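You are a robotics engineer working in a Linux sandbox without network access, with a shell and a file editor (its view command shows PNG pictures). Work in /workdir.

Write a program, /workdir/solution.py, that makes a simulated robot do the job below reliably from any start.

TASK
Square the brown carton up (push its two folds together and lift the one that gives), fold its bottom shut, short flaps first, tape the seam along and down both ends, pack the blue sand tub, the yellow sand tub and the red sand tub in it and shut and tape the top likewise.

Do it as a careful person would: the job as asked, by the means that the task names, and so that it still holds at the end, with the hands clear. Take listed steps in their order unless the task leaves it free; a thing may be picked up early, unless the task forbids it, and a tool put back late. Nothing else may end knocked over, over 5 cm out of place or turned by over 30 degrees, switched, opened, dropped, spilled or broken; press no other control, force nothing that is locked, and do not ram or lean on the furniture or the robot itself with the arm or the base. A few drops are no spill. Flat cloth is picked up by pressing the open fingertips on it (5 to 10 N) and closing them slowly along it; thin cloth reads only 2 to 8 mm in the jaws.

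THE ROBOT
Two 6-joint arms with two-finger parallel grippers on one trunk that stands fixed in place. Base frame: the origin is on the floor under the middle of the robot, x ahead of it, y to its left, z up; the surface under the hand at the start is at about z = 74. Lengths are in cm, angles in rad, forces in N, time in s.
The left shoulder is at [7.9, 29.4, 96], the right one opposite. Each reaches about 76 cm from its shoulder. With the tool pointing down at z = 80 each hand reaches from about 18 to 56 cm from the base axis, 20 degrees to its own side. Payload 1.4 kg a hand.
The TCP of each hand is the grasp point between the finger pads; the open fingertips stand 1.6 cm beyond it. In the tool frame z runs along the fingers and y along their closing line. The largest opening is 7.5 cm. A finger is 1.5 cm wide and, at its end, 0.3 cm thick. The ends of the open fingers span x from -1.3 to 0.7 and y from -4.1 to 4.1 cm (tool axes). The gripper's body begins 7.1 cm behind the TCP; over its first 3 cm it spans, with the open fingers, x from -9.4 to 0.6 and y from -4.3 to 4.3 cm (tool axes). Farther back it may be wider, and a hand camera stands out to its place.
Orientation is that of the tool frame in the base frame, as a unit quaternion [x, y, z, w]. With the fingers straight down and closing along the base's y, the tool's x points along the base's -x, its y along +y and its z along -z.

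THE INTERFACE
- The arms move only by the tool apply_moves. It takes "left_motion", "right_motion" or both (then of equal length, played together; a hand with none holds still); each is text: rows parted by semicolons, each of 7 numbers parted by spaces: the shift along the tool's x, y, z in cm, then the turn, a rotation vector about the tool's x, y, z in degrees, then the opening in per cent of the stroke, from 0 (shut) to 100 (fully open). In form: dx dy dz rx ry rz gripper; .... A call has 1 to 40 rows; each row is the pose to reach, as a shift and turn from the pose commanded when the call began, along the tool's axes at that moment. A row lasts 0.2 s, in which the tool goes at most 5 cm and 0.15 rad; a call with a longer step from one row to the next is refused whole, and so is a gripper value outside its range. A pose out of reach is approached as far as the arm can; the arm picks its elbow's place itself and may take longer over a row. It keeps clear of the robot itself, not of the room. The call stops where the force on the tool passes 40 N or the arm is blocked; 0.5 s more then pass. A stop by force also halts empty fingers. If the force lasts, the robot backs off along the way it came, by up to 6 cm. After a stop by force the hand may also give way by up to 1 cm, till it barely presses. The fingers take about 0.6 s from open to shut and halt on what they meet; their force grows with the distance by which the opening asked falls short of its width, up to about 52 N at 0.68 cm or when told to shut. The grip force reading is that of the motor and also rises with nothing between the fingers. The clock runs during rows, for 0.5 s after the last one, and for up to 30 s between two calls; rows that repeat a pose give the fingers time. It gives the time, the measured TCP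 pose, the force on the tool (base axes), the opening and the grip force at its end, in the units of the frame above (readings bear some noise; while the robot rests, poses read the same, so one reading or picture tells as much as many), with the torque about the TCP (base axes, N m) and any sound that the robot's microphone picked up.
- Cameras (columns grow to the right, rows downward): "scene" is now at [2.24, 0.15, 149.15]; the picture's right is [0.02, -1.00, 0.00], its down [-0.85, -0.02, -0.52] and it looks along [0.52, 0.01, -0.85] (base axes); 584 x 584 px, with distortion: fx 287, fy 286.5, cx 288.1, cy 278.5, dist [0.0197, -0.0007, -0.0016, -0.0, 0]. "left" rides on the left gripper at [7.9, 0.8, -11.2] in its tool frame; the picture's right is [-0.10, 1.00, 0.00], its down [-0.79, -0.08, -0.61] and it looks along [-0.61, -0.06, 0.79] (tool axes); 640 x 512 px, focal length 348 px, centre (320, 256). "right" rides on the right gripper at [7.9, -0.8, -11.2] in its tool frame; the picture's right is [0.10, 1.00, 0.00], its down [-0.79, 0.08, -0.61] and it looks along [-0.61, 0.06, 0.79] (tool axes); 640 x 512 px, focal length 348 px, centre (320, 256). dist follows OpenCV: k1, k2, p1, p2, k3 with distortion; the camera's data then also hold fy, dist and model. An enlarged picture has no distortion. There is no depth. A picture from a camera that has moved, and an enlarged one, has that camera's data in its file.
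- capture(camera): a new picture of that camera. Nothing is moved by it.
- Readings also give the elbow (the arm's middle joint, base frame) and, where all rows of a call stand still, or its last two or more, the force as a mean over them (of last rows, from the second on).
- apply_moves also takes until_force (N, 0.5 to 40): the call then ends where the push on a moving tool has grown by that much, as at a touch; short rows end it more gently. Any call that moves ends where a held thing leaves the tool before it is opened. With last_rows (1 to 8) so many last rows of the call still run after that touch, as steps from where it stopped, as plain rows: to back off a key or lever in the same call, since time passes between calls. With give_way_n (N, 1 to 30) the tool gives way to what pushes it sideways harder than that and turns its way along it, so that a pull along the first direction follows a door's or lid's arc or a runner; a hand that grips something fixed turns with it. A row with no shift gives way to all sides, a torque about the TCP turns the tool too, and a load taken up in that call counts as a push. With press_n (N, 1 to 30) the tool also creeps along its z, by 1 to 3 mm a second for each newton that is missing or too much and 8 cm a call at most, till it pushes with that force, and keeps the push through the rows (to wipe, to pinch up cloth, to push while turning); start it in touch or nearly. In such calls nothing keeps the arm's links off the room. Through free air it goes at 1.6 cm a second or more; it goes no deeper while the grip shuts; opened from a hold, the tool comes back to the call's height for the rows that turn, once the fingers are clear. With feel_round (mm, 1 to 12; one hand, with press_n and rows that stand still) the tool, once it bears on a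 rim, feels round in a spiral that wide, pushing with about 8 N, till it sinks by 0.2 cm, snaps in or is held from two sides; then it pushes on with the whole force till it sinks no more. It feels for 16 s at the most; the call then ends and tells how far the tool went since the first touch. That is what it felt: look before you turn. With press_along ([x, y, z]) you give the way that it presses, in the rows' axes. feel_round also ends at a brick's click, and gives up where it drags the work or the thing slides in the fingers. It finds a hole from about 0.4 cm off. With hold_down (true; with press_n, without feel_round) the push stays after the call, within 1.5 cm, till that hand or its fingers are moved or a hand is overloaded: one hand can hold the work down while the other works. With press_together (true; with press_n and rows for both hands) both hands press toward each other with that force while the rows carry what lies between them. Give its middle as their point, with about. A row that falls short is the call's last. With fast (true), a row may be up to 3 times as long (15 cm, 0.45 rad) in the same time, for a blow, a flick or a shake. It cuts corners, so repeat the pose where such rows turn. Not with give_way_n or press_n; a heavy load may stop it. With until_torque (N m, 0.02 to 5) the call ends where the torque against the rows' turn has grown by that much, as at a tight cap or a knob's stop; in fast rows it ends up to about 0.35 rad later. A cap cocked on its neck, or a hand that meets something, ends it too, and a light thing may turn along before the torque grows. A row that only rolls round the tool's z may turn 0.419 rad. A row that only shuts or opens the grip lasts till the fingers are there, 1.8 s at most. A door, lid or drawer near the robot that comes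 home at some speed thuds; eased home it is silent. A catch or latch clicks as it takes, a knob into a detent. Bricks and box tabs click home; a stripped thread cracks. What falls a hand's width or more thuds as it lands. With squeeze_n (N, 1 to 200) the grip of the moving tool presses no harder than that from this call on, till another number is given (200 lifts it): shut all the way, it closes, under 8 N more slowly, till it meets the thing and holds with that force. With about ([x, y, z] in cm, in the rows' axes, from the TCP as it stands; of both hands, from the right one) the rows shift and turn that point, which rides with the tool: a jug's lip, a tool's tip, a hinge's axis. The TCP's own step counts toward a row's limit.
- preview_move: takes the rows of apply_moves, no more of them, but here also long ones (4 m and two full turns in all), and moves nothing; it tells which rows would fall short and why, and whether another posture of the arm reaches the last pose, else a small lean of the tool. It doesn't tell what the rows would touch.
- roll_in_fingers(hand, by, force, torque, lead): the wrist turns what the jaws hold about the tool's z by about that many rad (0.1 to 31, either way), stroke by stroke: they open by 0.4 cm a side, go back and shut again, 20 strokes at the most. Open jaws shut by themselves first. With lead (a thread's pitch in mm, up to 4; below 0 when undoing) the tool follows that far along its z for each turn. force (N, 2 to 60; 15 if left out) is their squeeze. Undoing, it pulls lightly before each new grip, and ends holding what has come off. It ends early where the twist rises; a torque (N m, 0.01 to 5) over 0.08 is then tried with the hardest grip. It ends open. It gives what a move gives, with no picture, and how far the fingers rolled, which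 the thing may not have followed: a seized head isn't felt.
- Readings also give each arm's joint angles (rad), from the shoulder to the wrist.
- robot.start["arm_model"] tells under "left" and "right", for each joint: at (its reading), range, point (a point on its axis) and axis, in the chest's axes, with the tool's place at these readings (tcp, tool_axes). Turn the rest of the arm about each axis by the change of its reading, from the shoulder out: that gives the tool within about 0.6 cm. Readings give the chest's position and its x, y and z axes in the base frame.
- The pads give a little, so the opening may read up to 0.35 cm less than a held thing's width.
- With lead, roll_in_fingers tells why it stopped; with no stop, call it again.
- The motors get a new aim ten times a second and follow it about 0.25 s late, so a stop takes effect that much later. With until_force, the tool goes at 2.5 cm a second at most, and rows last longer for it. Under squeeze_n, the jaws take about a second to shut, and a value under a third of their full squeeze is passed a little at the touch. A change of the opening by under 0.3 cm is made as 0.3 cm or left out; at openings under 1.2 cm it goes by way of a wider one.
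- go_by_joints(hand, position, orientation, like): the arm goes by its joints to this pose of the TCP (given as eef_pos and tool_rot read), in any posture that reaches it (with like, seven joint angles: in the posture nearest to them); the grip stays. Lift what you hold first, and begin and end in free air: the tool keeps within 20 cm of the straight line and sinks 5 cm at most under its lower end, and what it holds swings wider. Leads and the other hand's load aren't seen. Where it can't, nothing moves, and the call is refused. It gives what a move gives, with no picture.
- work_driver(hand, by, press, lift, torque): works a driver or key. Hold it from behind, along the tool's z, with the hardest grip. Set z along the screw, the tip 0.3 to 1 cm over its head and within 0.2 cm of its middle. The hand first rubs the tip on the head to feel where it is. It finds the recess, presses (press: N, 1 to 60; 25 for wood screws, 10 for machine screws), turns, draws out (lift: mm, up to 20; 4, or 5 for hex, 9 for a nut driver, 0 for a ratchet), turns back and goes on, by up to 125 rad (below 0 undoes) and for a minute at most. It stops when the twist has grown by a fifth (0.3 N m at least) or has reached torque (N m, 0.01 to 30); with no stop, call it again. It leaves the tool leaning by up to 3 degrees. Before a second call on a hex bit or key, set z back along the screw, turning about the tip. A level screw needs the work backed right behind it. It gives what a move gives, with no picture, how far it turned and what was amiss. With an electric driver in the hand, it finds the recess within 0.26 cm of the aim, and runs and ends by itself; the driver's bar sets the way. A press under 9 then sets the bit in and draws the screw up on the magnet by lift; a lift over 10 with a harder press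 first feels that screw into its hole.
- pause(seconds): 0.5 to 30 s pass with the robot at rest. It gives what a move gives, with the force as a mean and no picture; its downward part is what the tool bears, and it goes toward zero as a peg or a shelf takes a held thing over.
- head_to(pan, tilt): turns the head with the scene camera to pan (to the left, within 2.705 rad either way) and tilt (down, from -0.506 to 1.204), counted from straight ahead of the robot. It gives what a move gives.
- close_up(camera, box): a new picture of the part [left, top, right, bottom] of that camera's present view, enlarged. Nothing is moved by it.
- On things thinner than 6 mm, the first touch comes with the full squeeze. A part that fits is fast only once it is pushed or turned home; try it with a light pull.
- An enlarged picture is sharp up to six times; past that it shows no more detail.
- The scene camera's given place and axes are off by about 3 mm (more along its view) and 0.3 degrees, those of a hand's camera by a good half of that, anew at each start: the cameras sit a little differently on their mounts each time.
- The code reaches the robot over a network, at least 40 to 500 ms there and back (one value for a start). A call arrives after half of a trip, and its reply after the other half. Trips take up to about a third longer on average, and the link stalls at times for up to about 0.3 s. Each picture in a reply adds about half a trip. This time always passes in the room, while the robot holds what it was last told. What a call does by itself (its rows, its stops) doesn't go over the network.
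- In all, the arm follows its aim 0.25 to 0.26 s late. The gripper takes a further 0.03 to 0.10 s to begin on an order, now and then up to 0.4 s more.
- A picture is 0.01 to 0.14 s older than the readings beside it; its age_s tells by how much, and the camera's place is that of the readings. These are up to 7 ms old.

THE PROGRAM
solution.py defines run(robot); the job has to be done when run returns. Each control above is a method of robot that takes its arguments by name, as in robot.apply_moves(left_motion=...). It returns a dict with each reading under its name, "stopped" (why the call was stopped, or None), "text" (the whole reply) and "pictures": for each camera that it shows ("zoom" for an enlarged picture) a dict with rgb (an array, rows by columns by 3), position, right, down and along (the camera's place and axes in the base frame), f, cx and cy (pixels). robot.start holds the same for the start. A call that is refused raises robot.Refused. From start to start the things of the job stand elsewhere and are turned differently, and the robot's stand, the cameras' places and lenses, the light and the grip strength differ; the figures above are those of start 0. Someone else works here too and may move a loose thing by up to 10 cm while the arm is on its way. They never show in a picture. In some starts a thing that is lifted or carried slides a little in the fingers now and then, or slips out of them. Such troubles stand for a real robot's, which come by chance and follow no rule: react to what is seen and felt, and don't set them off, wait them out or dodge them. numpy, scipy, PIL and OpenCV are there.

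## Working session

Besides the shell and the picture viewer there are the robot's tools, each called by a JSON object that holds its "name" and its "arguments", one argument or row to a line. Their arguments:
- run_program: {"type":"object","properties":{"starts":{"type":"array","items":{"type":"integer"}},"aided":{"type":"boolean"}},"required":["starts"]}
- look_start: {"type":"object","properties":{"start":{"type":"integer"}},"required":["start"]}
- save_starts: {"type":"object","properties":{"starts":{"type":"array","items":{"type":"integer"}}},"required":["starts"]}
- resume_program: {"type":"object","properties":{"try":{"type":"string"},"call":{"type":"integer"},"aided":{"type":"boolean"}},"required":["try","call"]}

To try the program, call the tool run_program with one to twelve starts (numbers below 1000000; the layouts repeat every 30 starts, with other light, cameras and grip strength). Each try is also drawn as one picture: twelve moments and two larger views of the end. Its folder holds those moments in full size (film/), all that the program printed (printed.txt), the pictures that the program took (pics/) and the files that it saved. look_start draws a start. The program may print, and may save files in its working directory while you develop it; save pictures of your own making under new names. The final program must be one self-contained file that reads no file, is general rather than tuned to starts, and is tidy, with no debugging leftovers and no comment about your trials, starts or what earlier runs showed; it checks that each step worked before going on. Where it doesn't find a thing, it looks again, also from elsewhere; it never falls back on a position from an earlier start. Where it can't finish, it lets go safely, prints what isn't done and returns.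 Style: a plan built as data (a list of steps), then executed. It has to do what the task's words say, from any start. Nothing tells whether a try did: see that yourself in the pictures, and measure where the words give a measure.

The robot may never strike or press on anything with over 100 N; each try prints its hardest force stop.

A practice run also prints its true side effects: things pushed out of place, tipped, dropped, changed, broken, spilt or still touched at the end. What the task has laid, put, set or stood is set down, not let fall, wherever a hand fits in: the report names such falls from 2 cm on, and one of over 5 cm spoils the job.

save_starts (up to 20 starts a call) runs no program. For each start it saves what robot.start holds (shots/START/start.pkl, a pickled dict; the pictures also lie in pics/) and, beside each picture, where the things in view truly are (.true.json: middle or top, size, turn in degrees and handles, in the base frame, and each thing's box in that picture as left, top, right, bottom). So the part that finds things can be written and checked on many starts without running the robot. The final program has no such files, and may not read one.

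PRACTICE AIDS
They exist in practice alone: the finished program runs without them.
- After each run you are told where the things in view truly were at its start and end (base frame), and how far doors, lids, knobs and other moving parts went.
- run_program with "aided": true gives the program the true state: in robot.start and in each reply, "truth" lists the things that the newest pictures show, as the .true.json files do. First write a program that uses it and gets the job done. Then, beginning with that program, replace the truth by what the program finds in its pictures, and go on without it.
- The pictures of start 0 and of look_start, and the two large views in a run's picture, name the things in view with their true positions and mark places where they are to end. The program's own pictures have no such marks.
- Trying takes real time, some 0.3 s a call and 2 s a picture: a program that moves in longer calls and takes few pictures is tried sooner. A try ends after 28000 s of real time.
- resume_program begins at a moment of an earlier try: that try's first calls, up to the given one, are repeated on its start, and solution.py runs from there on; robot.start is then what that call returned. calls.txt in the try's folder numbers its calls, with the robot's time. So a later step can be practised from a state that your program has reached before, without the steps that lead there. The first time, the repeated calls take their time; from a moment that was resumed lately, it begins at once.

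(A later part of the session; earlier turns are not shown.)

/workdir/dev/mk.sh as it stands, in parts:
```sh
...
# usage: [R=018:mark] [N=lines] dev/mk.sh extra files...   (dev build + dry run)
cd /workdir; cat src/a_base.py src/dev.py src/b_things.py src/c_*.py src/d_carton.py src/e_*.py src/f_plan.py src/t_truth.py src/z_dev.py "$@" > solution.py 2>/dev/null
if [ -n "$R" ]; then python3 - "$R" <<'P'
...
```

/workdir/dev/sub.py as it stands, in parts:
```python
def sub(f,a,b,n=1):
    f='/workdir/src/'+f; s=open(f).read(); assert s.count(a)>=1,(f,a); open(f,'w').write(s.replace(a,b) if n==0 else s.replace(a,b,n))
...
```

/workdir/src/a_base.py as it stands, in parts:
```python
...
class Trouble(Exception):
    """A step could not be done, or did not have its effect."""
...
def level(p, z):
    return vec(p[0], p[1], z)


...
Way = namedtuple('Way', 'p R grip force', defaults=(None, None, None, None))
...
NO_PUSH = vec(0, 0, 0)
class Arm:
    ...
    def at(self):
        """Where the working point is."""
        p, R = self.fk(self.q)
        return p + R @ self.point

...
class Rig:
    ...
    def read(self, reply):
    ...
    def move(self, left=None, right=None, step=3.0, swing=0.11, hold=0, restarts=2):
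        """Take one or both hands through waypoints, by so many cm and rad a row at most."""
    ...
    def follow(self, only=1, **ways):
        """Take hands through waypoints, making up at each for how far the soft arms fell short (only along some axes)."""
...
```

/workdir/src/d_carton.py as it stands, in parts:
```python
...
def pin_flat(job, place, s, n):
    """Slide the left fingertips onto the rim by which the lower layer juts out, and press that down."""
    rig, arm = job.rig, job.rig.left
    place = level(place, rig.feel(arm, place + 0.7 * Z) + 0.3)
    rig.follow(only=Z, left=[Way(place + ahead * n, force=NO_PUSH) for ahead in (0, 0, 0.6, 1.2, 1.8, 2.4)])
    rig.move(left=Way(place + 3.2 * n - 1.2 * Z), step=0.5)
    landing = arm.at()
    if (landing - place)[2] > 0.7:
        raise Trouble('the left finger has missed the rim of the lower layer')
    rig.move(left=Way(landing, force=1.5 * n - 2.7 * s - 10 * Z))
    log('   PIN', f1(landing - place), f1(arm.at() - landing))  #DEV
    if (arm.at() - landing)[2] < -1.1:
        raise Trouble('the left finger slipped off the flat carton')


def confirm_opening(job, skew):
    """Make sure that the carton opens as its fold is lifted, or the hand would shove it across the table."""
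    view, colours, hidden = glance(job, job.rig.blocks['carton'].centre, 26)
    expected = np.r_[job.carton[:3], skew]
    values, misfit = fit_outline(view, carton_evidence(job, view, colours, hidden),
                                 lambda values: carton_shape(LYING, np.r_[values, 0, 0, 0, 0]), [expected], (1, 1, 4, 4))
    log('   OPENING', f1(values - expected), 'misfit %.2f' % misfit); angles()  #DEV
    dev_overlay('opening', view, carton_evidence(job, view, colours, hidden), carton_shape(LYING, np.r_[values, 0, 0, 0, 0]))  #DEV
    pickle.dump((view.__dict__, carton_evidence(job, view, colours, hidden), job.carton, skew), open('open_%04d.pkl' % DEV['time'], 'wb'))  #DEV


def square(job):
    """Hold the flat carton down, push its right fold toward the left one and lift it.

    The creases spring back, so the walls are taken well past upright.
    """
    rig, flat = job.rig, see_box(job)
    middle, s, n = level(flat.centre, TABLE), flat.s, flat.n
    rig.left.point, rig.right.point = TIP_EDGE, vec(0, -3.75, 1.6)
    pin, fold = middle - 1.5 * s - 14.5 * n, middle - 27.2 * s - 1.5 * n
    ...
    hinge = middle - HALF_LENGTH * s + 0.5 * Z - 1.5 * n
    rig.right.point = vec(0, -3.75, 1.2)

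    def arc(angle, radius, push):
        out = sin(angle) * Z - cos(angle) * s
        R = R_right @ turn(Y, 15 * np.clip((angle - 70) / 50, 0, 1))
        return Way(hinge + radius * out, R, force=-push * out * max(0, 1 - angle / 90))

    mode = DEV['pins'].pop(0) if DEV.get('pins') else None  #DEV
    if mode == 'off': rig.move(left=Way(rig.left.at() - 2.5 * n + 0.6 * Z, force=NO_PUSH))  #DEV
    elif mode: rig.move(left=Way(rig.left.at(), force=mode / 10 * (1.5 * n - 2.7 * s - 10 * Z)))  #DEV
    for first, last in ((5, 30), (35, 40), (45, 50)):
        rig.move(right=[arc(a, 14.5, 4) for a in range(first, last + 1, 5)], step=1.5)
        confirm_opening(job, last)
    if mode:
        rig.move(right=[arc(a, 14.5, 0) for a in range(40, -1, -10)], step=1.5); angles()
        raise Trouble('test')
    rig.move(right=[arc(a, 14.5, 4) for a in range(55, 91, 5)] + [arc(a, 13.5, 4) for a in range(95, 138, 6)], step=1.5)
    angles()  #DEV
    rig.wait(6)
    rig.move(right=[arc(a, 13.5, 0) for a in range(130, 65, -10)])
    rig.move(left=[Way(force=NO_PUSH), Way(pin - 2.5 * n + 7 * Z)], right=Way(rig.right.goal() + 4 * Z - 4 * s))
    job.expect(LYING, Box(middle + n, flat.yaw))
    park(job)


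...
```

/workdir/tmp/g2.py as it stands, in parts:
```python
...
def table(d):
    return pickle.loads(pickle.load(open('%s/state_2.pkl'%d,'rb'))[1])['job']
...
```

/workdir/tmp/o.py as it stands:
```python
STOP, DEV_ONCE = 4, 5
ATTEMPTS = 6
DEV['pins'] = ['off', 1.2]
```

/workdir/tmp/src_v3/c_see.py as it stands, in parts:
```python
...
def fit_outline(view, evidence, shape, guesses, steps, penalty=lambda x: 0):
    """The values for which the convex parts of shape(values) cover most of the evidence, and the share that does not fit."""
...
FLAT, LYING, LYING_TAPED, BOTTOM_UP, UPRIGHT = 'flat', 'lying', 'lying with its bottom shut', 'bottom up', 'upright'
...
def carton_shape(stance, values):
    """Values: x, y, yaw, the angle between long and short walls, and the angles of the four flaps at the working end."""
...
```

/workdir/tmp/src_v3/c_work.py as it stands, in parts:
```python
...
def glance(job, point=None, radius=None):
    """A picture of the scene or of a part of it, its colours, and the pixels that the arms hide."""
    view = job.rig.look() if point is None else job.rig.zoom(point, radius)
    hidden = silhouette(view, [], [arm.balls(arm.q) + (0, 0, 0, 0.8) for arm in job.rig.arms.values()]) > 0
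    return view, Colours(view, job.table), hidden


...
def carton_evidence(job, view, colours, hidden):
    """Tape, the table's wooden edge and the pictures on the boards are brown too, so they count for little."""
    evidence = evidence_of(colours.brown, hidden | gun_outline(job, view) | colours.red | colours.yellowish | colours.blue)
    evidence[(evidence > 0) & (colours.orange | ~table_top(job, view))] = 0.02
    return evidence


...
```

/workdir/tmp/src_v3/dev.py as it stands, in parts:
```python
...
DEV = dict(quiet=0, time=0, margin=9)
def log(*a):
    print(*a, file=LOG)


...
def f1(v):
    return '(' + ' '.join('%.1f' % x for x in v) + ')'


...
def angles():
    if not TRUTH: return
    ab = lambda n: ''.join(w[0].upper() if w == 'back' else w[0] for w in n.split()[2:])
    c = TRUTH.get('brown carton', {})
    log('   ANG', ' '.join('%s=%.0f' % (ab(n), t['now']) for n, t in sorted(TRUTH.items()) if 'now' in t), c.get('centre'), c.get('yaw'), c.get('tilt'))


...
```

```bash
cd /workdir && cat > tmp/pins.py <<'E'
import glob,re,sys
for f in sorted(glob.glob('runs/*/log.txt')):
    n=int(f[5:8])
    if n<int(sys.argv[1]): continue
    L=open(f).read().split('\n')
    for i,l in enumerate(L):
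        if l.startswith('   PIN'):
            F=[x for x in L[i-9:i] if x.startswith('   F l')]
            z=[re.findall(r'miss \(\S+ \S+ (\S+)\)',x)[0] for x in F]
            feel=[x for x in L[i-12:i] if ' l (' in x and '-7.0)' in x]
            fe=re.findall(r'l \(\S+ \S+ (\S+)\) e\(\S+ \S+ (\S+)\)',feel[-1]) if feel else ''
            el=[x for x in L[max(0,i-40):i] if 'ELBOW' in x]
            bad=any('slid from' in x for x in L[i:i+4])
            print(f[5:-8],l.strip(),' '.join(z[-4:]),fe,el[-1].strip()[6:] if el else '','FAIL' if bad else '')
E
./py tmp/pins.py 90
```

```text
090_start1 PIN (3.2 -0.6 0.1) (-0.5 -0.3 -0.3) -0.0 -0.1 -0.0 -0.2 [('74.7', '-0.4')]  
090_start11 PIN (2.6 -0.5 -0.3) (-0.3 -0.2 -0.2) -0.2 -0.4 0.1 0.2 [('74.7', '-0.4')]  FAIL
090_start11 PIN (3.2 -0.9 0.0) (-0.5 -0.3 -0.3) -0.3 -0.3 0.1 -0.1 [('74.7', '-0.4')]  
090_start15 PIN (3.2 -0.5 0.1) (-0.3 -0.1 -0.3) 0.1 -0.4 -0.2 -0.1 [('74.7', '-0.3')]  
090_start17 PIN (3.2 -0.3 -0.9) (-0.1 -0.4 0.6) -0.5 -0.4 0.0 1.3 [('74.7', '-0.3')]  
090_start19 PIN (3.4 -0.7 0.1) (-0.3 -0.2 -0.3) -0.2 -0.4 -0.1 -0.1 [('74.1', '-0.0')]  
090_start20 PIN (3.2 -0.4 -0.0) (-0.3 -0.1 -0.3) -0.1 -0.7 0.2 0.0 [('74.7', '-0.5')]  
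090_start4 PIN (3.2 -0.6 0.0) (-0.4 -0.2 -0.3) -0.2 -0.0 -0.0 -0.1 [('74.7', '-0.4')]  
090_start7 PIN (3.2 -0.6 0.1) (-0.3 -0.2 -0.3) -0.3 -0.1 -0.1 -0.3 [('74.7', '-0.4')]  
095_start13 PIN (3.1 -0.5 0.0) (-0.4 -0.3 -0.3) -0.3 -0.1 0.0 -0.1 [('74.7', '-0.3')]  
095_start16 PIN (3.2 -0.6 -0.1) (-0.3 -0.1 -0.2) -0.1 -0.4 -0.1 -0.0 [('74.7', '-0.4')]  
095_start18 PIN (3.2 -0.7 -0.0) (-0.3 -0.1 -0.3) -0.4 0.0 -0.1 -0.1 [('74.7', '-0.3')]  
095_start19 PIN (3.3 -0.6 0.0) (-0.3 -0.3 -0.3) -0.3 -0.1 -0.0 -0.1 [('74.7', '-0.5')]  
095_start21 PIN (3.2 -0.7 0.0) (-0.4 -0.3 -0.2) -0.2 -0.3 -0.1 -0.2 [('74.7', '-0.4')]  
095_start24 PIN (3.3 -0.6 -0.0) (-0.4 -0.2 -0.3) -0.2 -0.0 -0.1 -0.1 [('74.7', '-0.4')]  
095_start26 PIN (3.1 -0.5 -0.0) (-0.2 -0.2 -0.3) 0.0 -0.4 -0.2 -0.1 [('74.7', '-0.4')]  
095_start3 PIN (3.2 -0.9 0.1) (-0.4 -0.2 -0.3) -0.1 -0.5 -0.0 -0.1 [('74.7', '-0.5')]  
096_start28 PIN (3.1 -0.5 0.1) (-0.5 -0.3 -0.3) -0.0 -0.3 -0.1 -0.2 [('74.7', '-0.4')]  
096_start29 PIN (2.9 -0.2 0.0) (-0.3 -0.2 -0.3) 0.0 -0.2 -0.2 -0.1 [('74.7', '-0.1')]  
096_start30 PIN (3.3 -0.5 -0.0) (-0.3 -0.2 -0.2) -0.3 0.0 -0.0 -0.0 [('74.7', '-0.4')]  
096_start32 PIN (3.2 -0.6 -0.1) (-0.5 -0.3 -0.3) -0.5 0.0 -0.1 -0.0 [('74.7', '-0.3')]  
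096_start35 PIN (3.4 -0.6 -0.0) (-0.3 -0.3 -0.3) -0.2 -0.3 -0.1 -0.0 [('74.7', '-0.4')]  
096_start37 PIN (3.4 -0.7 0.0) (-0.4 -0.3 -0.2) -0.2 -0.3 -0.2 -0.1 [('74.7', '-0.4')]  
096_start38 PIN (3.3 -0.6 0.0) (-0.4 -0.3 -0.3) -0.2 -0.2 -0.1 -0.1 [('74.7', '-0.3')]  
096_start41 PIN (3.1 -0.8 0.1) (-0.2 -0.1 -0.3) -0.4 -0.2 -0.1 -0.1 [('74.7', '-0.4')]  
096_start44 PIN (3.1 -0.6 0.1) (-0.3 -0.2 -0.3) -0.2 0.0 -0.0 -0.1 [('74.7', '-0.3')]  
096_start47 PIN (3.9 -0.9 1.1) (-0.4 0.1 -0.6) -0.4 0.1 0.9 -1.5 [('74.7', '-0.3')]  
096_start47 PIN (3.3 -0.4 0.0) (-0.2 -0.3 -0.5) -0.1 -0.1 -0.0 -0.0 [('74.7', '-0.3')]  
096_start49 PIN (3.4 -0.6 0.0) (-0.4 -0.3 -0.3) 0.1 -0.1 -0.0 -0.1 [('74.7', '-0.4')]  
096_start53 PIN (3.0 -0.6 0.1) (-0.3 -0.2 -0.2) -0.4 -0.2 0.0 -0.1 [('74.2', '0.0')]  
097_start31 PIN (3.1 -0.7 0.1) (-0.3 -0.2 -0.4) -0.2 0.0 -0.1 -0.1 [('74.7', '-0.4')]  
097_start33 PIN (3.2 -0.8 -0.0) (-0.4 -0.2 -0.2) -0.1 -0.1 -0.1 -0.0 [('74.7', '-0.4')]  
097_start34 PIN (3.2 -0.7 0.0) (-0.3 -0.2 -0.3) -0.1 -0.4 -0.1 -0.1 [('74.7', '-0.5')]  
097_start36 PIN (3.3 -0.6 0.0) (-0.3 -0.2 -0.3) -0.4 -0.1 -0.0 -0.1 [('74.7', '-0.4')]  
097_start39 PIN (3.1 -0.6 -0.0) (-0.3 -0.2 -0.2) -0.3 -0.0 -0.1 -0.1 [('74.7', '-0.4')]  
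097_start40 PIN (3.2 -0.8 0.0) (-0.4 -0.3 -0.2) 0.0 -0.3 -0.2 -0.1 [('74.2', '-0.0')]  
097_start42 PIN (3.4 -0.7 0.0) (-0.2 -0.1 -0.2) -0.2 -0.2 0.0 -0.1 [('74.7', '-0.5')]  
097_start43 PIN (3.3 -0.6 0.1) (-0.4 -0.3 -0.3) -0.4 0.1 -0.1 -0.2 [('74.7', '-0.4')]  
097_start45 PIN (3.1 -0.5 0.0) (-0.3 -0.2 -0.3) -0.4 -0.1 -0.1 -0.1 [('74.7', '-0.4')]  
097_start46 PIN (3.2 -0.6 -0.0) (-0.4 -0.2 -0.2) -0.3 0.1 -0.2 -0.0 [('74.7', '-0.4')]  
097_start48 PIN (3.2 -0.6 0.1) (-0.2 -0.1 -0.3) -0.0 -0.0 -0.1 -0.1 [('74.7', '-0.4')]  
097_start50 PIN (3.2 -0.5 -0.0) (-0.3 -0.3 -0.2) -0.1 -0.6 0.0 -0.1 [('74.2', '0.0')]  
100_start51 PIN (3.2 -0.8 0.0) (-0.3 -0.3 -0.3) -0.1 -0.1 -0.0 -0.1 [('74.7', '-0.5')]  
100_start52 PIN (3.3 -0.6 0.1) (-0.3 -0.2 -0.3) 0.0 -0.3 -0.3 -0.1 [('74.7', '-0.4')]  
100_start54 PIN (3.3 -0.8 0.1) (-0.3 -0.1 -0.3) -0.2 -0.2 0.0 0.0 [('74.7', '-0.4')]  
100_start55 PIN (3.4 -0.7 -0.1) (-0.3 -0.3 -0.1) -0.1 -0.3 -0.0 -0.0 [('74.7', '-0.3')]  
100_start56 PIN (3.2 -0.6 0.1) (-0.4 -0.2 -0.3) -0.1 -0.4 0.1 -0.1 [('74.7', '-0.4')]  
100_start57 PIN (3.3 -0.6 -0.1) (-0.3 -0.4 -0.2) -0.1 -0.4 -0.1 0.0 [('74.7', '-0.4')]  
100_start58 PIN (3.2 -0.8 0.1) (-0.3 -0.3 -0.3) -0.2 -0.1 -0.0 -0.2 [('74.7', '-0.4')]  
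100_start59 PIN (3.2 -0.8 0.0) (-0.5 -0.3 -0.3) -0.2 -0.2 -0.1 -0.1 [('74.7', '-0.2')]  
100_start62 PIN (3.1 -0.5 -0.0) (-0.4 -0.2 -0.2) -0.1 -0.0 0.0 -0.1 [('74.7', '-0.3')]  
100_start65 PIN (3.5 -0.6 -0.0) (-0.3 -0.3 -0.3) -0.0 0.0 0.2 -0.1 [('74.1', '-0.0')]  
100_start66 PIN (3.2 -0.5 0.1) (-0.3 -0.2 -0.3) -0.4 -0.1 -0.1 -0.2 [('74.7', '-0.4')]  
100_start68 PIN (3.3 -0.6 0.0) (-0.5 -0.4 -0.3) -0.2 -0.4 -0.1 -0.1 [('74.7', '-0.4')]  
101_start57 PIN (3.3 -0.5 -0.0) (-0.2 -0.3 -0.2) -0.1 -0.4 0.1 -0.1 [('74.7', '-0.4')]  
101_start60 PIN (3.3 -0.6 -0.0) (-0.3 -0.1 -0.2) 0.0 -0.4 -0.3 -0.0 [('74.7', '-0.3')]  
101_start61 PIN (3.1 -0.6 0.1) (-0.3 -0.3 -0.3) -0.1 -0.4 -0.0 -0.1 [('74.7', '-0.4')]  
101_start63 PIN (3.1 -0.6 0.0) (-0.3 -0.1 -0.3) 0.1 -0.4 -0.1 -0.1 [('74.7', '-0.4')]  
101_start64 PIN (3.3 -0.6 0.0) (-0.4 -0.2 -0.3) -0.1 -0.5 -0.1 -0.1 [('74.7', '-0.3')]  
101_start66 PIN (3.2 -0.4 0.1) (-0.3 -0.2 -0.3) -0.4 0.1 -0.0 -0.1 [('74.7', '-0.4')]  
101_start67 PIN (3.2 -0.7 0.1) (-0.4 -0.2 -0.3) -0.5 0.1 -0.1 -0.1 [('74.7', '-0.3')]  
101_start69 PIN (3.2 -0.5 -0.0) (-0.3 -0.1 -0.3) -0.1 -0.5 0.1 -0.0 [('74.7', '-0.3')]  
101_start70 PIN (3.3 -0.7 0.1) (-0.3 -0.2 -0.3) -0.0 -0.2 0.0 -0.1 [('74.2', '-0.0')]  
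101_start71 PIN (3.1 -0.6 0.1) (-0.3 -0.2 -0.3) -0.2 0.0 -0.1 -0.1 [('74.7', '-0.4')]  
101_start72 PIN (3.4 -0.6 0.0) (-0.3 -0.2 -0.2) 0.1 -0.1 0.0 -0.1 [('74.2', '-0.0')]  
101_start73 PIN (3.2 -0.6 0.0) (-0.4 -0.2 -0.3) -0.2 -0.1 -0.0 -0.1 [('74.7', '-0.4')]  
105_start137 PIN (3.3 -0.4 -0.1) (-0.3 0.0 -0.0) -0.0 -0.6 0.4 1.2 [('74.7', '-0.3')]  
105_start138 PIN (3.1 -0.7 0.0) (-0.4 -0.2 -0.3) -0.2 -0.0 -0.1 -0.1 [('74.7', '-0.4')]  
111_start74 PIN (3.1 -0.7 0.1) (-0.4 -0.3 -0.3) -0.3 -0.2 0.0 -0.1 [('74.7', '-0.3')]  
111_start75 PIN (3.2 -0.6 0.1) (-0.4 -0.2 -0.3) 0.1 -0.2 -0.1 -0.1 [('74.7', '-0.4')]  
111_start76 PIN (3.2 -0.6 0.0) (-0.3 -0.1 -0.3) -0.1 -0.6 -0.0 -0.0 [('74.7', '-0.4')]  
111_start77 PIN (3.1 -0.7 0.0) (-0.3 -0.0 -0.3) -0.7 -0.1 0.0 -0.1 [('74.7', '-0.3')]  
111_start78 PIN (3.1 -0.7 0.0) (-0.3 -0.2 -0.3) -0.3 0.0 -0.1 -0.1 [('74.7', '-0.4')]  
111_start79 PIN (3.3 -0.6 -0.0) (-0.3 -0.2 -0.3) -0.2 0.0 0.0 -0.1 [('74.7', '-0.5')]  
111_start80 PIN (3.3 -0.6 -0.0) (-0.3 -0.2 -0.2) -0.5 0.1 -0.0 -0.0 [('74.7', '-0.5')]  
111_start81 PIN (3.2 -0.8 0.0) (-0.4 -0.3 -0.3) -0.2 0.1 -0.1 -0.1 [('74.7', '-0.4')]  
111_start82 PIN (3.4 -0.7 -0.0) (-0.4 -0.3 -0.3) -0.1 -0.2 -0.1 -0.1 [('74.7', '-0.4')]  
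111_start83 PIN (3.1 -0.6 0.0) (-0.3 -0.2 -0.3) -0.3 0.1 -0.0 -0.0 [('74.7', '-0.5')]  
111_start84 PIN (3.2 -0.7 -0.0) (-0.4 -0.2 -0.2) -0.2 -0.2 -0.1 -0.1 [('74.7', '-0.4')]  
111_start85 PIN (3.5 -0.5 -0.1) (-0.3 -0.2 -0.2) 0.0 -0.4 -0.2 0.0 [('74.7', '-0.4')]  
119_start197 PIN (2.6 -0.1 -1.0) (0.0 -0.5 0.8) 1.2 -0.4 -0.7 0.0 [('74.7', '-0.3')]  
121_start0 PIN (3.4 -0.6 -0.0) (-0.2 -0.2 0.1) -0.2 -0.2 -0.1 -0.0 [('74.7', '-0.4')] 1.60 (5.7 -4.1 -7.1) 
121_start194 PIN (3.0 -0.6 0.1) (-0.0 -0.2 0.1) -0.2 -0.1 -0.0 -0.1 [('74.7', '-0.3')] 0.91 (5.3 -5.0 -6.8) 
121_start194 PIN (3.1 -0.5 -0.0) (-0.1 -0.2 -0.1) -0.6 -0.0 -0.0 -0.0 [('74.7', '-0.3')] 1.01 (5.4 -4.9 -6.8) 
121_start197 PIN (3.0 -0.7 -0.1) (0.1 -0.3 -0.0) -0.2 -0.0 -0.0 -0.0 [('74.7', '-0.3')] 1.01 (4.7 -6.4 -6.0) 
121_start197 PIN (3.1 -0.7 -0.1) (-0.2 -0.1 -0.1) -0.9 0.0 -0.0 0.0 [('74.7', '-0.3')] 0.91 (4.9 -5.9 -6.5) 
121_start5 PIN (3.4 -0.6 0.0) (0.0 -0.1 0.0) -0.1 -0.1 -0.0 -0.1 [('74.7', '-0.5')] 1.96 (5.7 -4.1 -7.1) 
122_start1 PIN (3.1 -0.6 0.0) (-0.4 -0.3 -0.3) 0.0 0.0 -0.2 -0.2 [('74.7', '-0.3')] 1.15 (5.6 -4.2 -7.1) 
122_start1 PIN (2.7 -0.6 -0.2) (-0.4 -0.2 -0.3) -0.3 -0.0 0.1 0.1 [('74.7', '-0.4')] 1.20 (5.6 -4.2 -7.1) FAIL
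122_start1 PIN (3.2 -0.8 0.1) (-0.5 -0.3 -0.4) -0.5 0.1 -0.2 -0.2 [('74.7', '-0.4')] 1.25 (5.6 -4.3 -7.1) 
122_start1 PIN (2.6 -0.7 -0.2) (-0.5 -0.4 -0.2) 0.0 -0.1 0.1 0.1 [('74.7', '-0.4')] 1.23 (5.5 -4.3 -7.1) FAIL
122_start1 PIN (2.6 -0.6 -0.2) (-0.4 -0.3 -0.3) -0.4 0.1 0.0 0.1 [('74.7', '-0.4')] 1.18 (5.6 -4.2 -7.1) FAIL
122_start12 PIN (3.2 -0.6 0.0) (-0.2 -0.3 -0.2) -0.0 -0.1 -0.0 -0.1 [('74.2', '-0.0')] 1.80 (5.6 -4.2 -7.1) 
122_start12 PIN (3.3 -0.6 0.0) (-0.3 -0.3 -0.2) -0.0 -0.0 -0.1 -0.1 [('74.2', '-0.0')] 1.83 (5.6 -4.2 -7.1) 
122_start12 PIN (3.4 -0.7 -0.0) (-0.4 -0.3 -0.2) -0.2 -0.1 -0.1 -0.1 [('74.7', '-0.5')] 1.86 (5.5 -4.3 -7.1) 
122_start44 PIN (3.1 -0.7 0.1) (-0.3 -0.2 -0.3) -0.4 -0.1 -0.0 -0.1 [('74.7', '-0.3')] 0.92 (5.3 -5.0 -6.8) 
122_start44 PIN (3.1 -0.7 0.1) (-0.4 -0.2 -0.4) -0.4 -0.0 -0.0 -0.1 [('74.7', '-0.3')] 0.91 (5.6 -4.2 -7.1) 
122_start44 PIN (3.2 -0.8 0.1) (-0.4 -0.3 -0.3) -0.4 0.1 -0.1 -0.2 [('74.7', '-0.3')] 1.05 (5.2 -5.2 -6.8) 
122_start53 PIN (3.1 -0.5 0.1) (-0.3 -0.2 -0.3) 0.1 -0.1 0.0 -0.1 [('74.7', '-0.4')] 0.94 (5.5 -4.9 -6.8) 
122_start53 PIN (3.2 -0.7 0.0) (-0.3 -0.2 -0.3) -0.1 0.0 -0.1 -0.1 [('74.7', '-0.4')] 1.03 (5.2 -5.1 -6.8) 
122_start53 PIN (2.5 -0.6 -0.2) (-0.4 -0.2 -0.3) -0.4 -0.1 -0.1 0.1 [('74.7', '-0.5')] 1.03 (5.3 -5.1 -6.8) FAIL
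122_start53 PIN (2.6 -0.6 -0.2) (-0.4 -0.2 -0.4) -0.3 -0.1 0.0 0.0 [('74.7', '-0.5')] 1.01 (5.4 -5.0 -6.8) FAIL
122_start77 PIN (3.1 -0.5 -0.1) (-0.3 -0.2 -0.2) -0.5 -0.2 -0.1 -0.1 [('74.7', '-0.3')] 0.91 (5.1 -5.7 -6.5) 
122_start77 PIN (3.0 -0.6 -0.1) (-0.3 -0.2 -0.1) -0.6 0.1 -0.1 -0.1 [('74.7', '-0.3')] 0.97 (4.9 -5.9 -6.5) 
122_start77 PIN (3.2 -0.4 -0.1) (-0.2 -0.1 -0.2) 0.3 0.0 -0.0 -0.0 [('74.7', '-0.3')] 1.03 (5.2 -5.6 -6.5) 
122_start8 PIN (3.3 -0.6 0.0) (-0.3 -0.2 -0.3) -0.2 -0.0 -0.2 -0.1 [('74.7', '-0.4')] 1.34 (5.6 -4.2 -7.1) 
122_start8 PIN (3.4 -0.7 0.1) (-0.4 -0.4 -0.3) -0.0 -0.1 -0.1 -0.1 [('74.7', '-0.4')] 1.36 (5.5 -4.3 -7.1) 
122_start8 PIN (3.4 -0.6 0.1) (-0.4 -0.3 -0.3) -0.4 -0.2 -0.1 -0.2 [('74.7', '-0.3')] 1.40 (5.5 -4.3 -7.1) 
```

```bash
cd /workdir && for s in 77 1 53 8 44 12; do echo "#### $s"; grep -A1 OPENING runs/122_start$s/log.txt | grep -v '^--' | paste - - | sed -E 's/ANG.*lw=([0-9]+).*\[(.*)\] (\S+) (\S+)/ lw \1 at \2 tilt \4/' | cut -c1-150; done
```

```text
#### 77
   OPENING (1.2 1.2 5.1 -13.9) misfit 0.06	    lw 5 at 57.5, -18.8, 76.1 tilt 10
   OPENING (1.7 1.2 6.6 -21.2) misfit 0.07	    lw 5 at 57.6, -18.6, 76.8 tilt 14
   OPENING (2.3 1.3 9.5 -30.0) misfit 0.08	    lw 5 at 57.6, -18.1, 77.5 tilt 18
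   OPENING (1.7 1.3 -0.6 7.8) misfit 0.10	    lw 11 at 57.8, -18.2, 79.6 tilt 25
   OPENING (2.8 4.6 -4.0 -38.9) misfit 0.05	    lw 2 at 59.2, -15.6, 74.9 tilt 3
   OPENING (2.8 4.7 -2.0 -52.5) misfit 0.04	    lw 2 at 59.2, -15.6, 74.9 tilt 3
   OPENING (1.3 -0.2 -0.8 1.2) misfit 0.03	    lw 29 at 58.1, -19.3, 74.2 tilt 0
   OPENING (1.5 -0.3 -1.3 -0.1) misfit 0.03	    lw 38 at 58.1, -19.3, 74.4 tilt 1
   OPENING (1.5 -0.3 -1.2 -1.5) misfit 0.03	    lw 47 at 58.1, -19.3, 74.4 tilt 1
#### 1
   OPENING (-0.6 2.6 5.1 -11.0) misfit 0.04	    lw 5 at 51.4, -16.2, 75.9 tilt 9
   OPENING (-0.3 3.1 7.2 -18.5) misfit 0.06	    lw 5 at 51.5, -15.4, 76.5 tilt 12
   OPENING (0.3 3.9 8.1 -27.2) misfit 0.07	    lw 5 at 51.6, -14.3, 77.0 tilt 15
   OPENING (1.2 0.4 -0.9 2.8) misfit 0.04	    lw 24 at 53.8, -16.8, 75.3 tilt 5
   OPENING (1.6 0.7 -1.3 -2.1) misfit 0.04	    lw 33 at 53.9, -16.8, 75.1 tilt 4
   OPENING (1.0 0.7 1.1 -5.4) misfit 0.03	    lw 43 at 53.9, -16.8, 74.9 tilt 3
#### 53
   OPENING (0.5 1.6 3.5 -12.2) misfit 0.05	    lw 5 at 51.8, -20.8, 76.0 tilt 9
   OPENING (1.6 2.0 3.1 -22.9) misfit 0.06	    lw 5 at 52.2, -20.1, 76.6 tilt 13
   OPENING (2.4 2.8 4.5 -34.1) misfit 0.07	    lw 5 at 52.5, -19.2, 77.2 tilt 16
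   OPENING (2.9 0.5 -6.4 -4.5) misfit 0.06	    lw 10 at 52.3, -20.5, 79.9 tilt 26
   OPENING (2.1 3.4 1.8 -23.1) misfit 0.06	    lw 5 at 53.4, -18.5, 77.2 tilt 9
   OPENING (2.4 5.9 -2.8 -48.4) misfit 0.03	    lw 2 at 53.8, -17.0, 74.9 tilt 3
#### 8
   OPENING (0.6 2.6 4.6 -15.7) misfit 0.04	    lw 4 at 57.3, -10.6, 75.8 tilt 9
   OPENING (0.9 3.0 6.6 -22.4) misfit 0.05	    lw 4 at 57.4, -10.0, 76.4 tilt 12
   OPENING (1.3 3.9 8.8 -30.7) misfit 0.06	    lw 4 at 57.6, -8.9, 77.0 tilt 15
   OPENING (2.0 1.1 0.9 3.6) misfit 0.09	    lw 17 at 58.8, -12.3, 76.7 tilt 11
   OPENING (2.8 1.1 -2.6 -4.7) misfit 0.06	    lw 28 at 59.0, -12.3, 76.0 tilt 7
   OPENING (1.8 1.3 0.8 -9.2) misfit 0.05	    lw 38 at 59.1, -12.3, 75.3 tilt 4
   OPENING (1.0 -0.7 -0.7 3.5) misfit 0.02	    lw 31 at 58.1, -14.1, 74.2 tilt 0
   OPENING (1.1 -0.8 -0.5 1.8) misfit 0.02	    lw 39 at 58.1, -14.1, 74.3 tilt 1
   OPENING (1.1 -0.7 -0.1 -0.3) misfit 0.02	    lw 48 at 58.1, -14.1, 74.2 tilt 0
#### 44
   OPENING (1.5 1.4 2.9 -14.6) misfit 0.06	    lw 4 at 53.2, -21.4, 76.0 tilt 9
   OPENING (1.9 1.3 4.4 -21.9) misfit 0.08	    lw 4 at 53.2, -21.2, 76.7 tilt 13
   OPENING (2.3 1.4 5.9 -28.6) misfit 0.09	    lw 4 at 53.3, -20.8, 77.4 tilt 17
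   OPENING (0.9 0.2 -0.1 -0.4) misfit 0.03	    lw 26 at 54.4, -20.9, 74.4 tilt 1
   OPENING (1.0 0.1 -0.2 -1.3) misfit 0.03	    lw 36 at 54.4, -20.9, 74.4 tilt 1
   OPENING (1.1 -0.0 0.1 -2.6) misfit 0.03	    lw 45 at 54.4, -20.9, 74.4 tilt 1
   OPENING (0.8 -0.4 -0.1 3.4) misfit 0.02	    lw 32 at 53.4, -23.0, 74.2 tilt 0
   OPENING (0.7 -0.6 -0.3 2.5) misfit 0.02	    lw 40 at 53.4, -23.0, 74.3 tilt 1
   OPENING (0.8 -0.7 -0.4 -0.0) misfit 0.03	    lw 48 at 53.4, -23.0, 74.4 tilt 1
#### 12
   OPENING (0.9 1.8 4.7 -17.7) misfit 0.03	    lw 5 at 51.8, -5.8, 76.0 tilt 10
   OPENING (1.3 2.4 6.2 -27.0) misfit 0.03	    lw 5 at 51.9, -5.0, 76.6 tilt 13
   OPENING (1.8 2.5 8.9 -37.8) misfit 0.03	    lw 5 at 52.0, -4.6, 77.2 tilt 16
   OPENING (1.8 0.5 -2.5 -2.8) misfit 0.04	    lw 23 at 53.3, -6.9, 75.9 tilt 7
   OPENING (1.3 0.4 0.1 -3.8) misfit 0.03	    lw 33 at 53.3, -6.9, 75.4 tilt 5
   OPENING (1.2 0.7 1.2 -6.9) misfit 0.02	    lw 42 at 53.4, -6.9, 75.0 tilt 3
   OPENING (1.1 -0.4 -0.6 2.8) misfit 0.02	    lw 32 at 52.9, -7.9, 74.2 tilt 0
   OPENING (1.1 -0.5 -0.9 0.1) misfit 0.02	    lw 40 at 52.9, -7.9, 74.5 tilt 1
   OPENING (1.0 -0.5 -0.7 -2.0) misfit 0.02	    lw 48 at 52.9, -7.9, 74.5 tilt 2
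```

```bash
cd /workdir
cat > tmp/e.py <<'E'
from sub import *
s=open('src/d_carton.py').read()
a=s.index('def confirm_opening'); b=s.index('def square(job)')
s=s[:a]+'''def is_opening(job, skew):
    """Whether the walls part as the fold is lifted. If not, the hand would shove the flat carton across the table."""
    view, colours, hidden = glance(job, job.rig.blocks['carton'].centre, 26)
    values, _ = fit_outline(view, carton_evidence(job, view, colours, hidden),
                            lambda values: carton_shape(LYING, np.r_[values, 0, 0, 0, 0]), [np.r_[job.carton[:3], skew]], (1, 1, 4, 4))
    log('   OPENING', f1(values - np.r_[job.carton[:3], skew]), 'misfit %.2f' % _); angles()  #DEV
    return values[3] > 0.7 * skew


'''+s[b:]
a=s.index("    mode = DEV['pins']"); b=s.index("    rig.move(right=[arc(a, 14.5, 4) for a in range(55")
s=s[:a]+'''    if DEV.get('pins') and DEV['pins'].pop(0): rig.move(left=Way(rig.left.at() - 2.5 * n + 0.6 * Z, force=NO_PUSH))  #DEV
    rig.move(right=[arc(a, 14.5, 4) for a in range(5, 46, 5)], step=1.5)
    if DEV.get('offs'): is_opening(job, 45); rig.move(right=[arc(a, 14.5, 0) for a in range(40, -1, -10)], step=1.5); raise Trouble('test')  #DEV
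    if not is_opening(job, 45):
        rig.move(right=[arc(a, 14.5, 0) for a in range(40, -1, -10)], step=1.5)
        raise Trouble('the flat carton does not open')
'''+s[b:].replace('range(55, 91','range(50, 91',1)
open('src/d_carton.py','w').write(s)
sub('d_carton.py', '''    place = level(place, rig.feel(arm, place + 0.7 * Z) + 0.3)
    rig.follow(only=Z, left=[Way(place + ahead * n, force=NO_PUSH) for ahead in (0, 0, 0.6, 1.2, 1.8, 2.4)])
    rig.move(left=Way(place + 3.2 * n - 1.2 * Z), step=0.5)
    landing = arm.at()
    if (landing - place)[2] > 0.7:
''', '''    place, height = level(place, rig.feel(arm, place + 0.7 * Z)), 0.5
    if DEV.get('offs'): height = DEV['offs'].pop(0); log('   HEIGHT', height)  #DEV
    rig.follow(only=Z, left=[Way(place + ahead * n + height * Z, force=NO_PUSH) for ahead in (0, 0, 0.6, 1.2, 1.8, 2.4)])
    rig.move(left=Way(place + 3.2 * n - 0.9 * Z), step=0.5)
    landing = arm.at()
    if (landing - place)[2] > 1:
''')
E
PYTHONPATH=dev ./py tmp/e.py && printf "STOP, DEV_ONCE = 4, 5\nATTEMPTS = 9\nDEV['offs'] = [] if DEV.get('dry') else [1.15, 0.95, 0.75, 0.6, 0.45, 0.45]\n" > tmp/o.py && dev/mk.sh tmp/o.py
```

```text
t36 r (50.0 -37.3 84.8) e(0.0 0.0 -0.0) F(0.0 1.4 -1.4)lag 0.9*1.00 w7.5 
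DRY FAIL AttributeError("'Col' object has no attribute 'brown'") [('run', 2432), ('attempt', 2411), ('square', 1452), ('is_opening', 1412), ('carton_evidence', 1214)]
```

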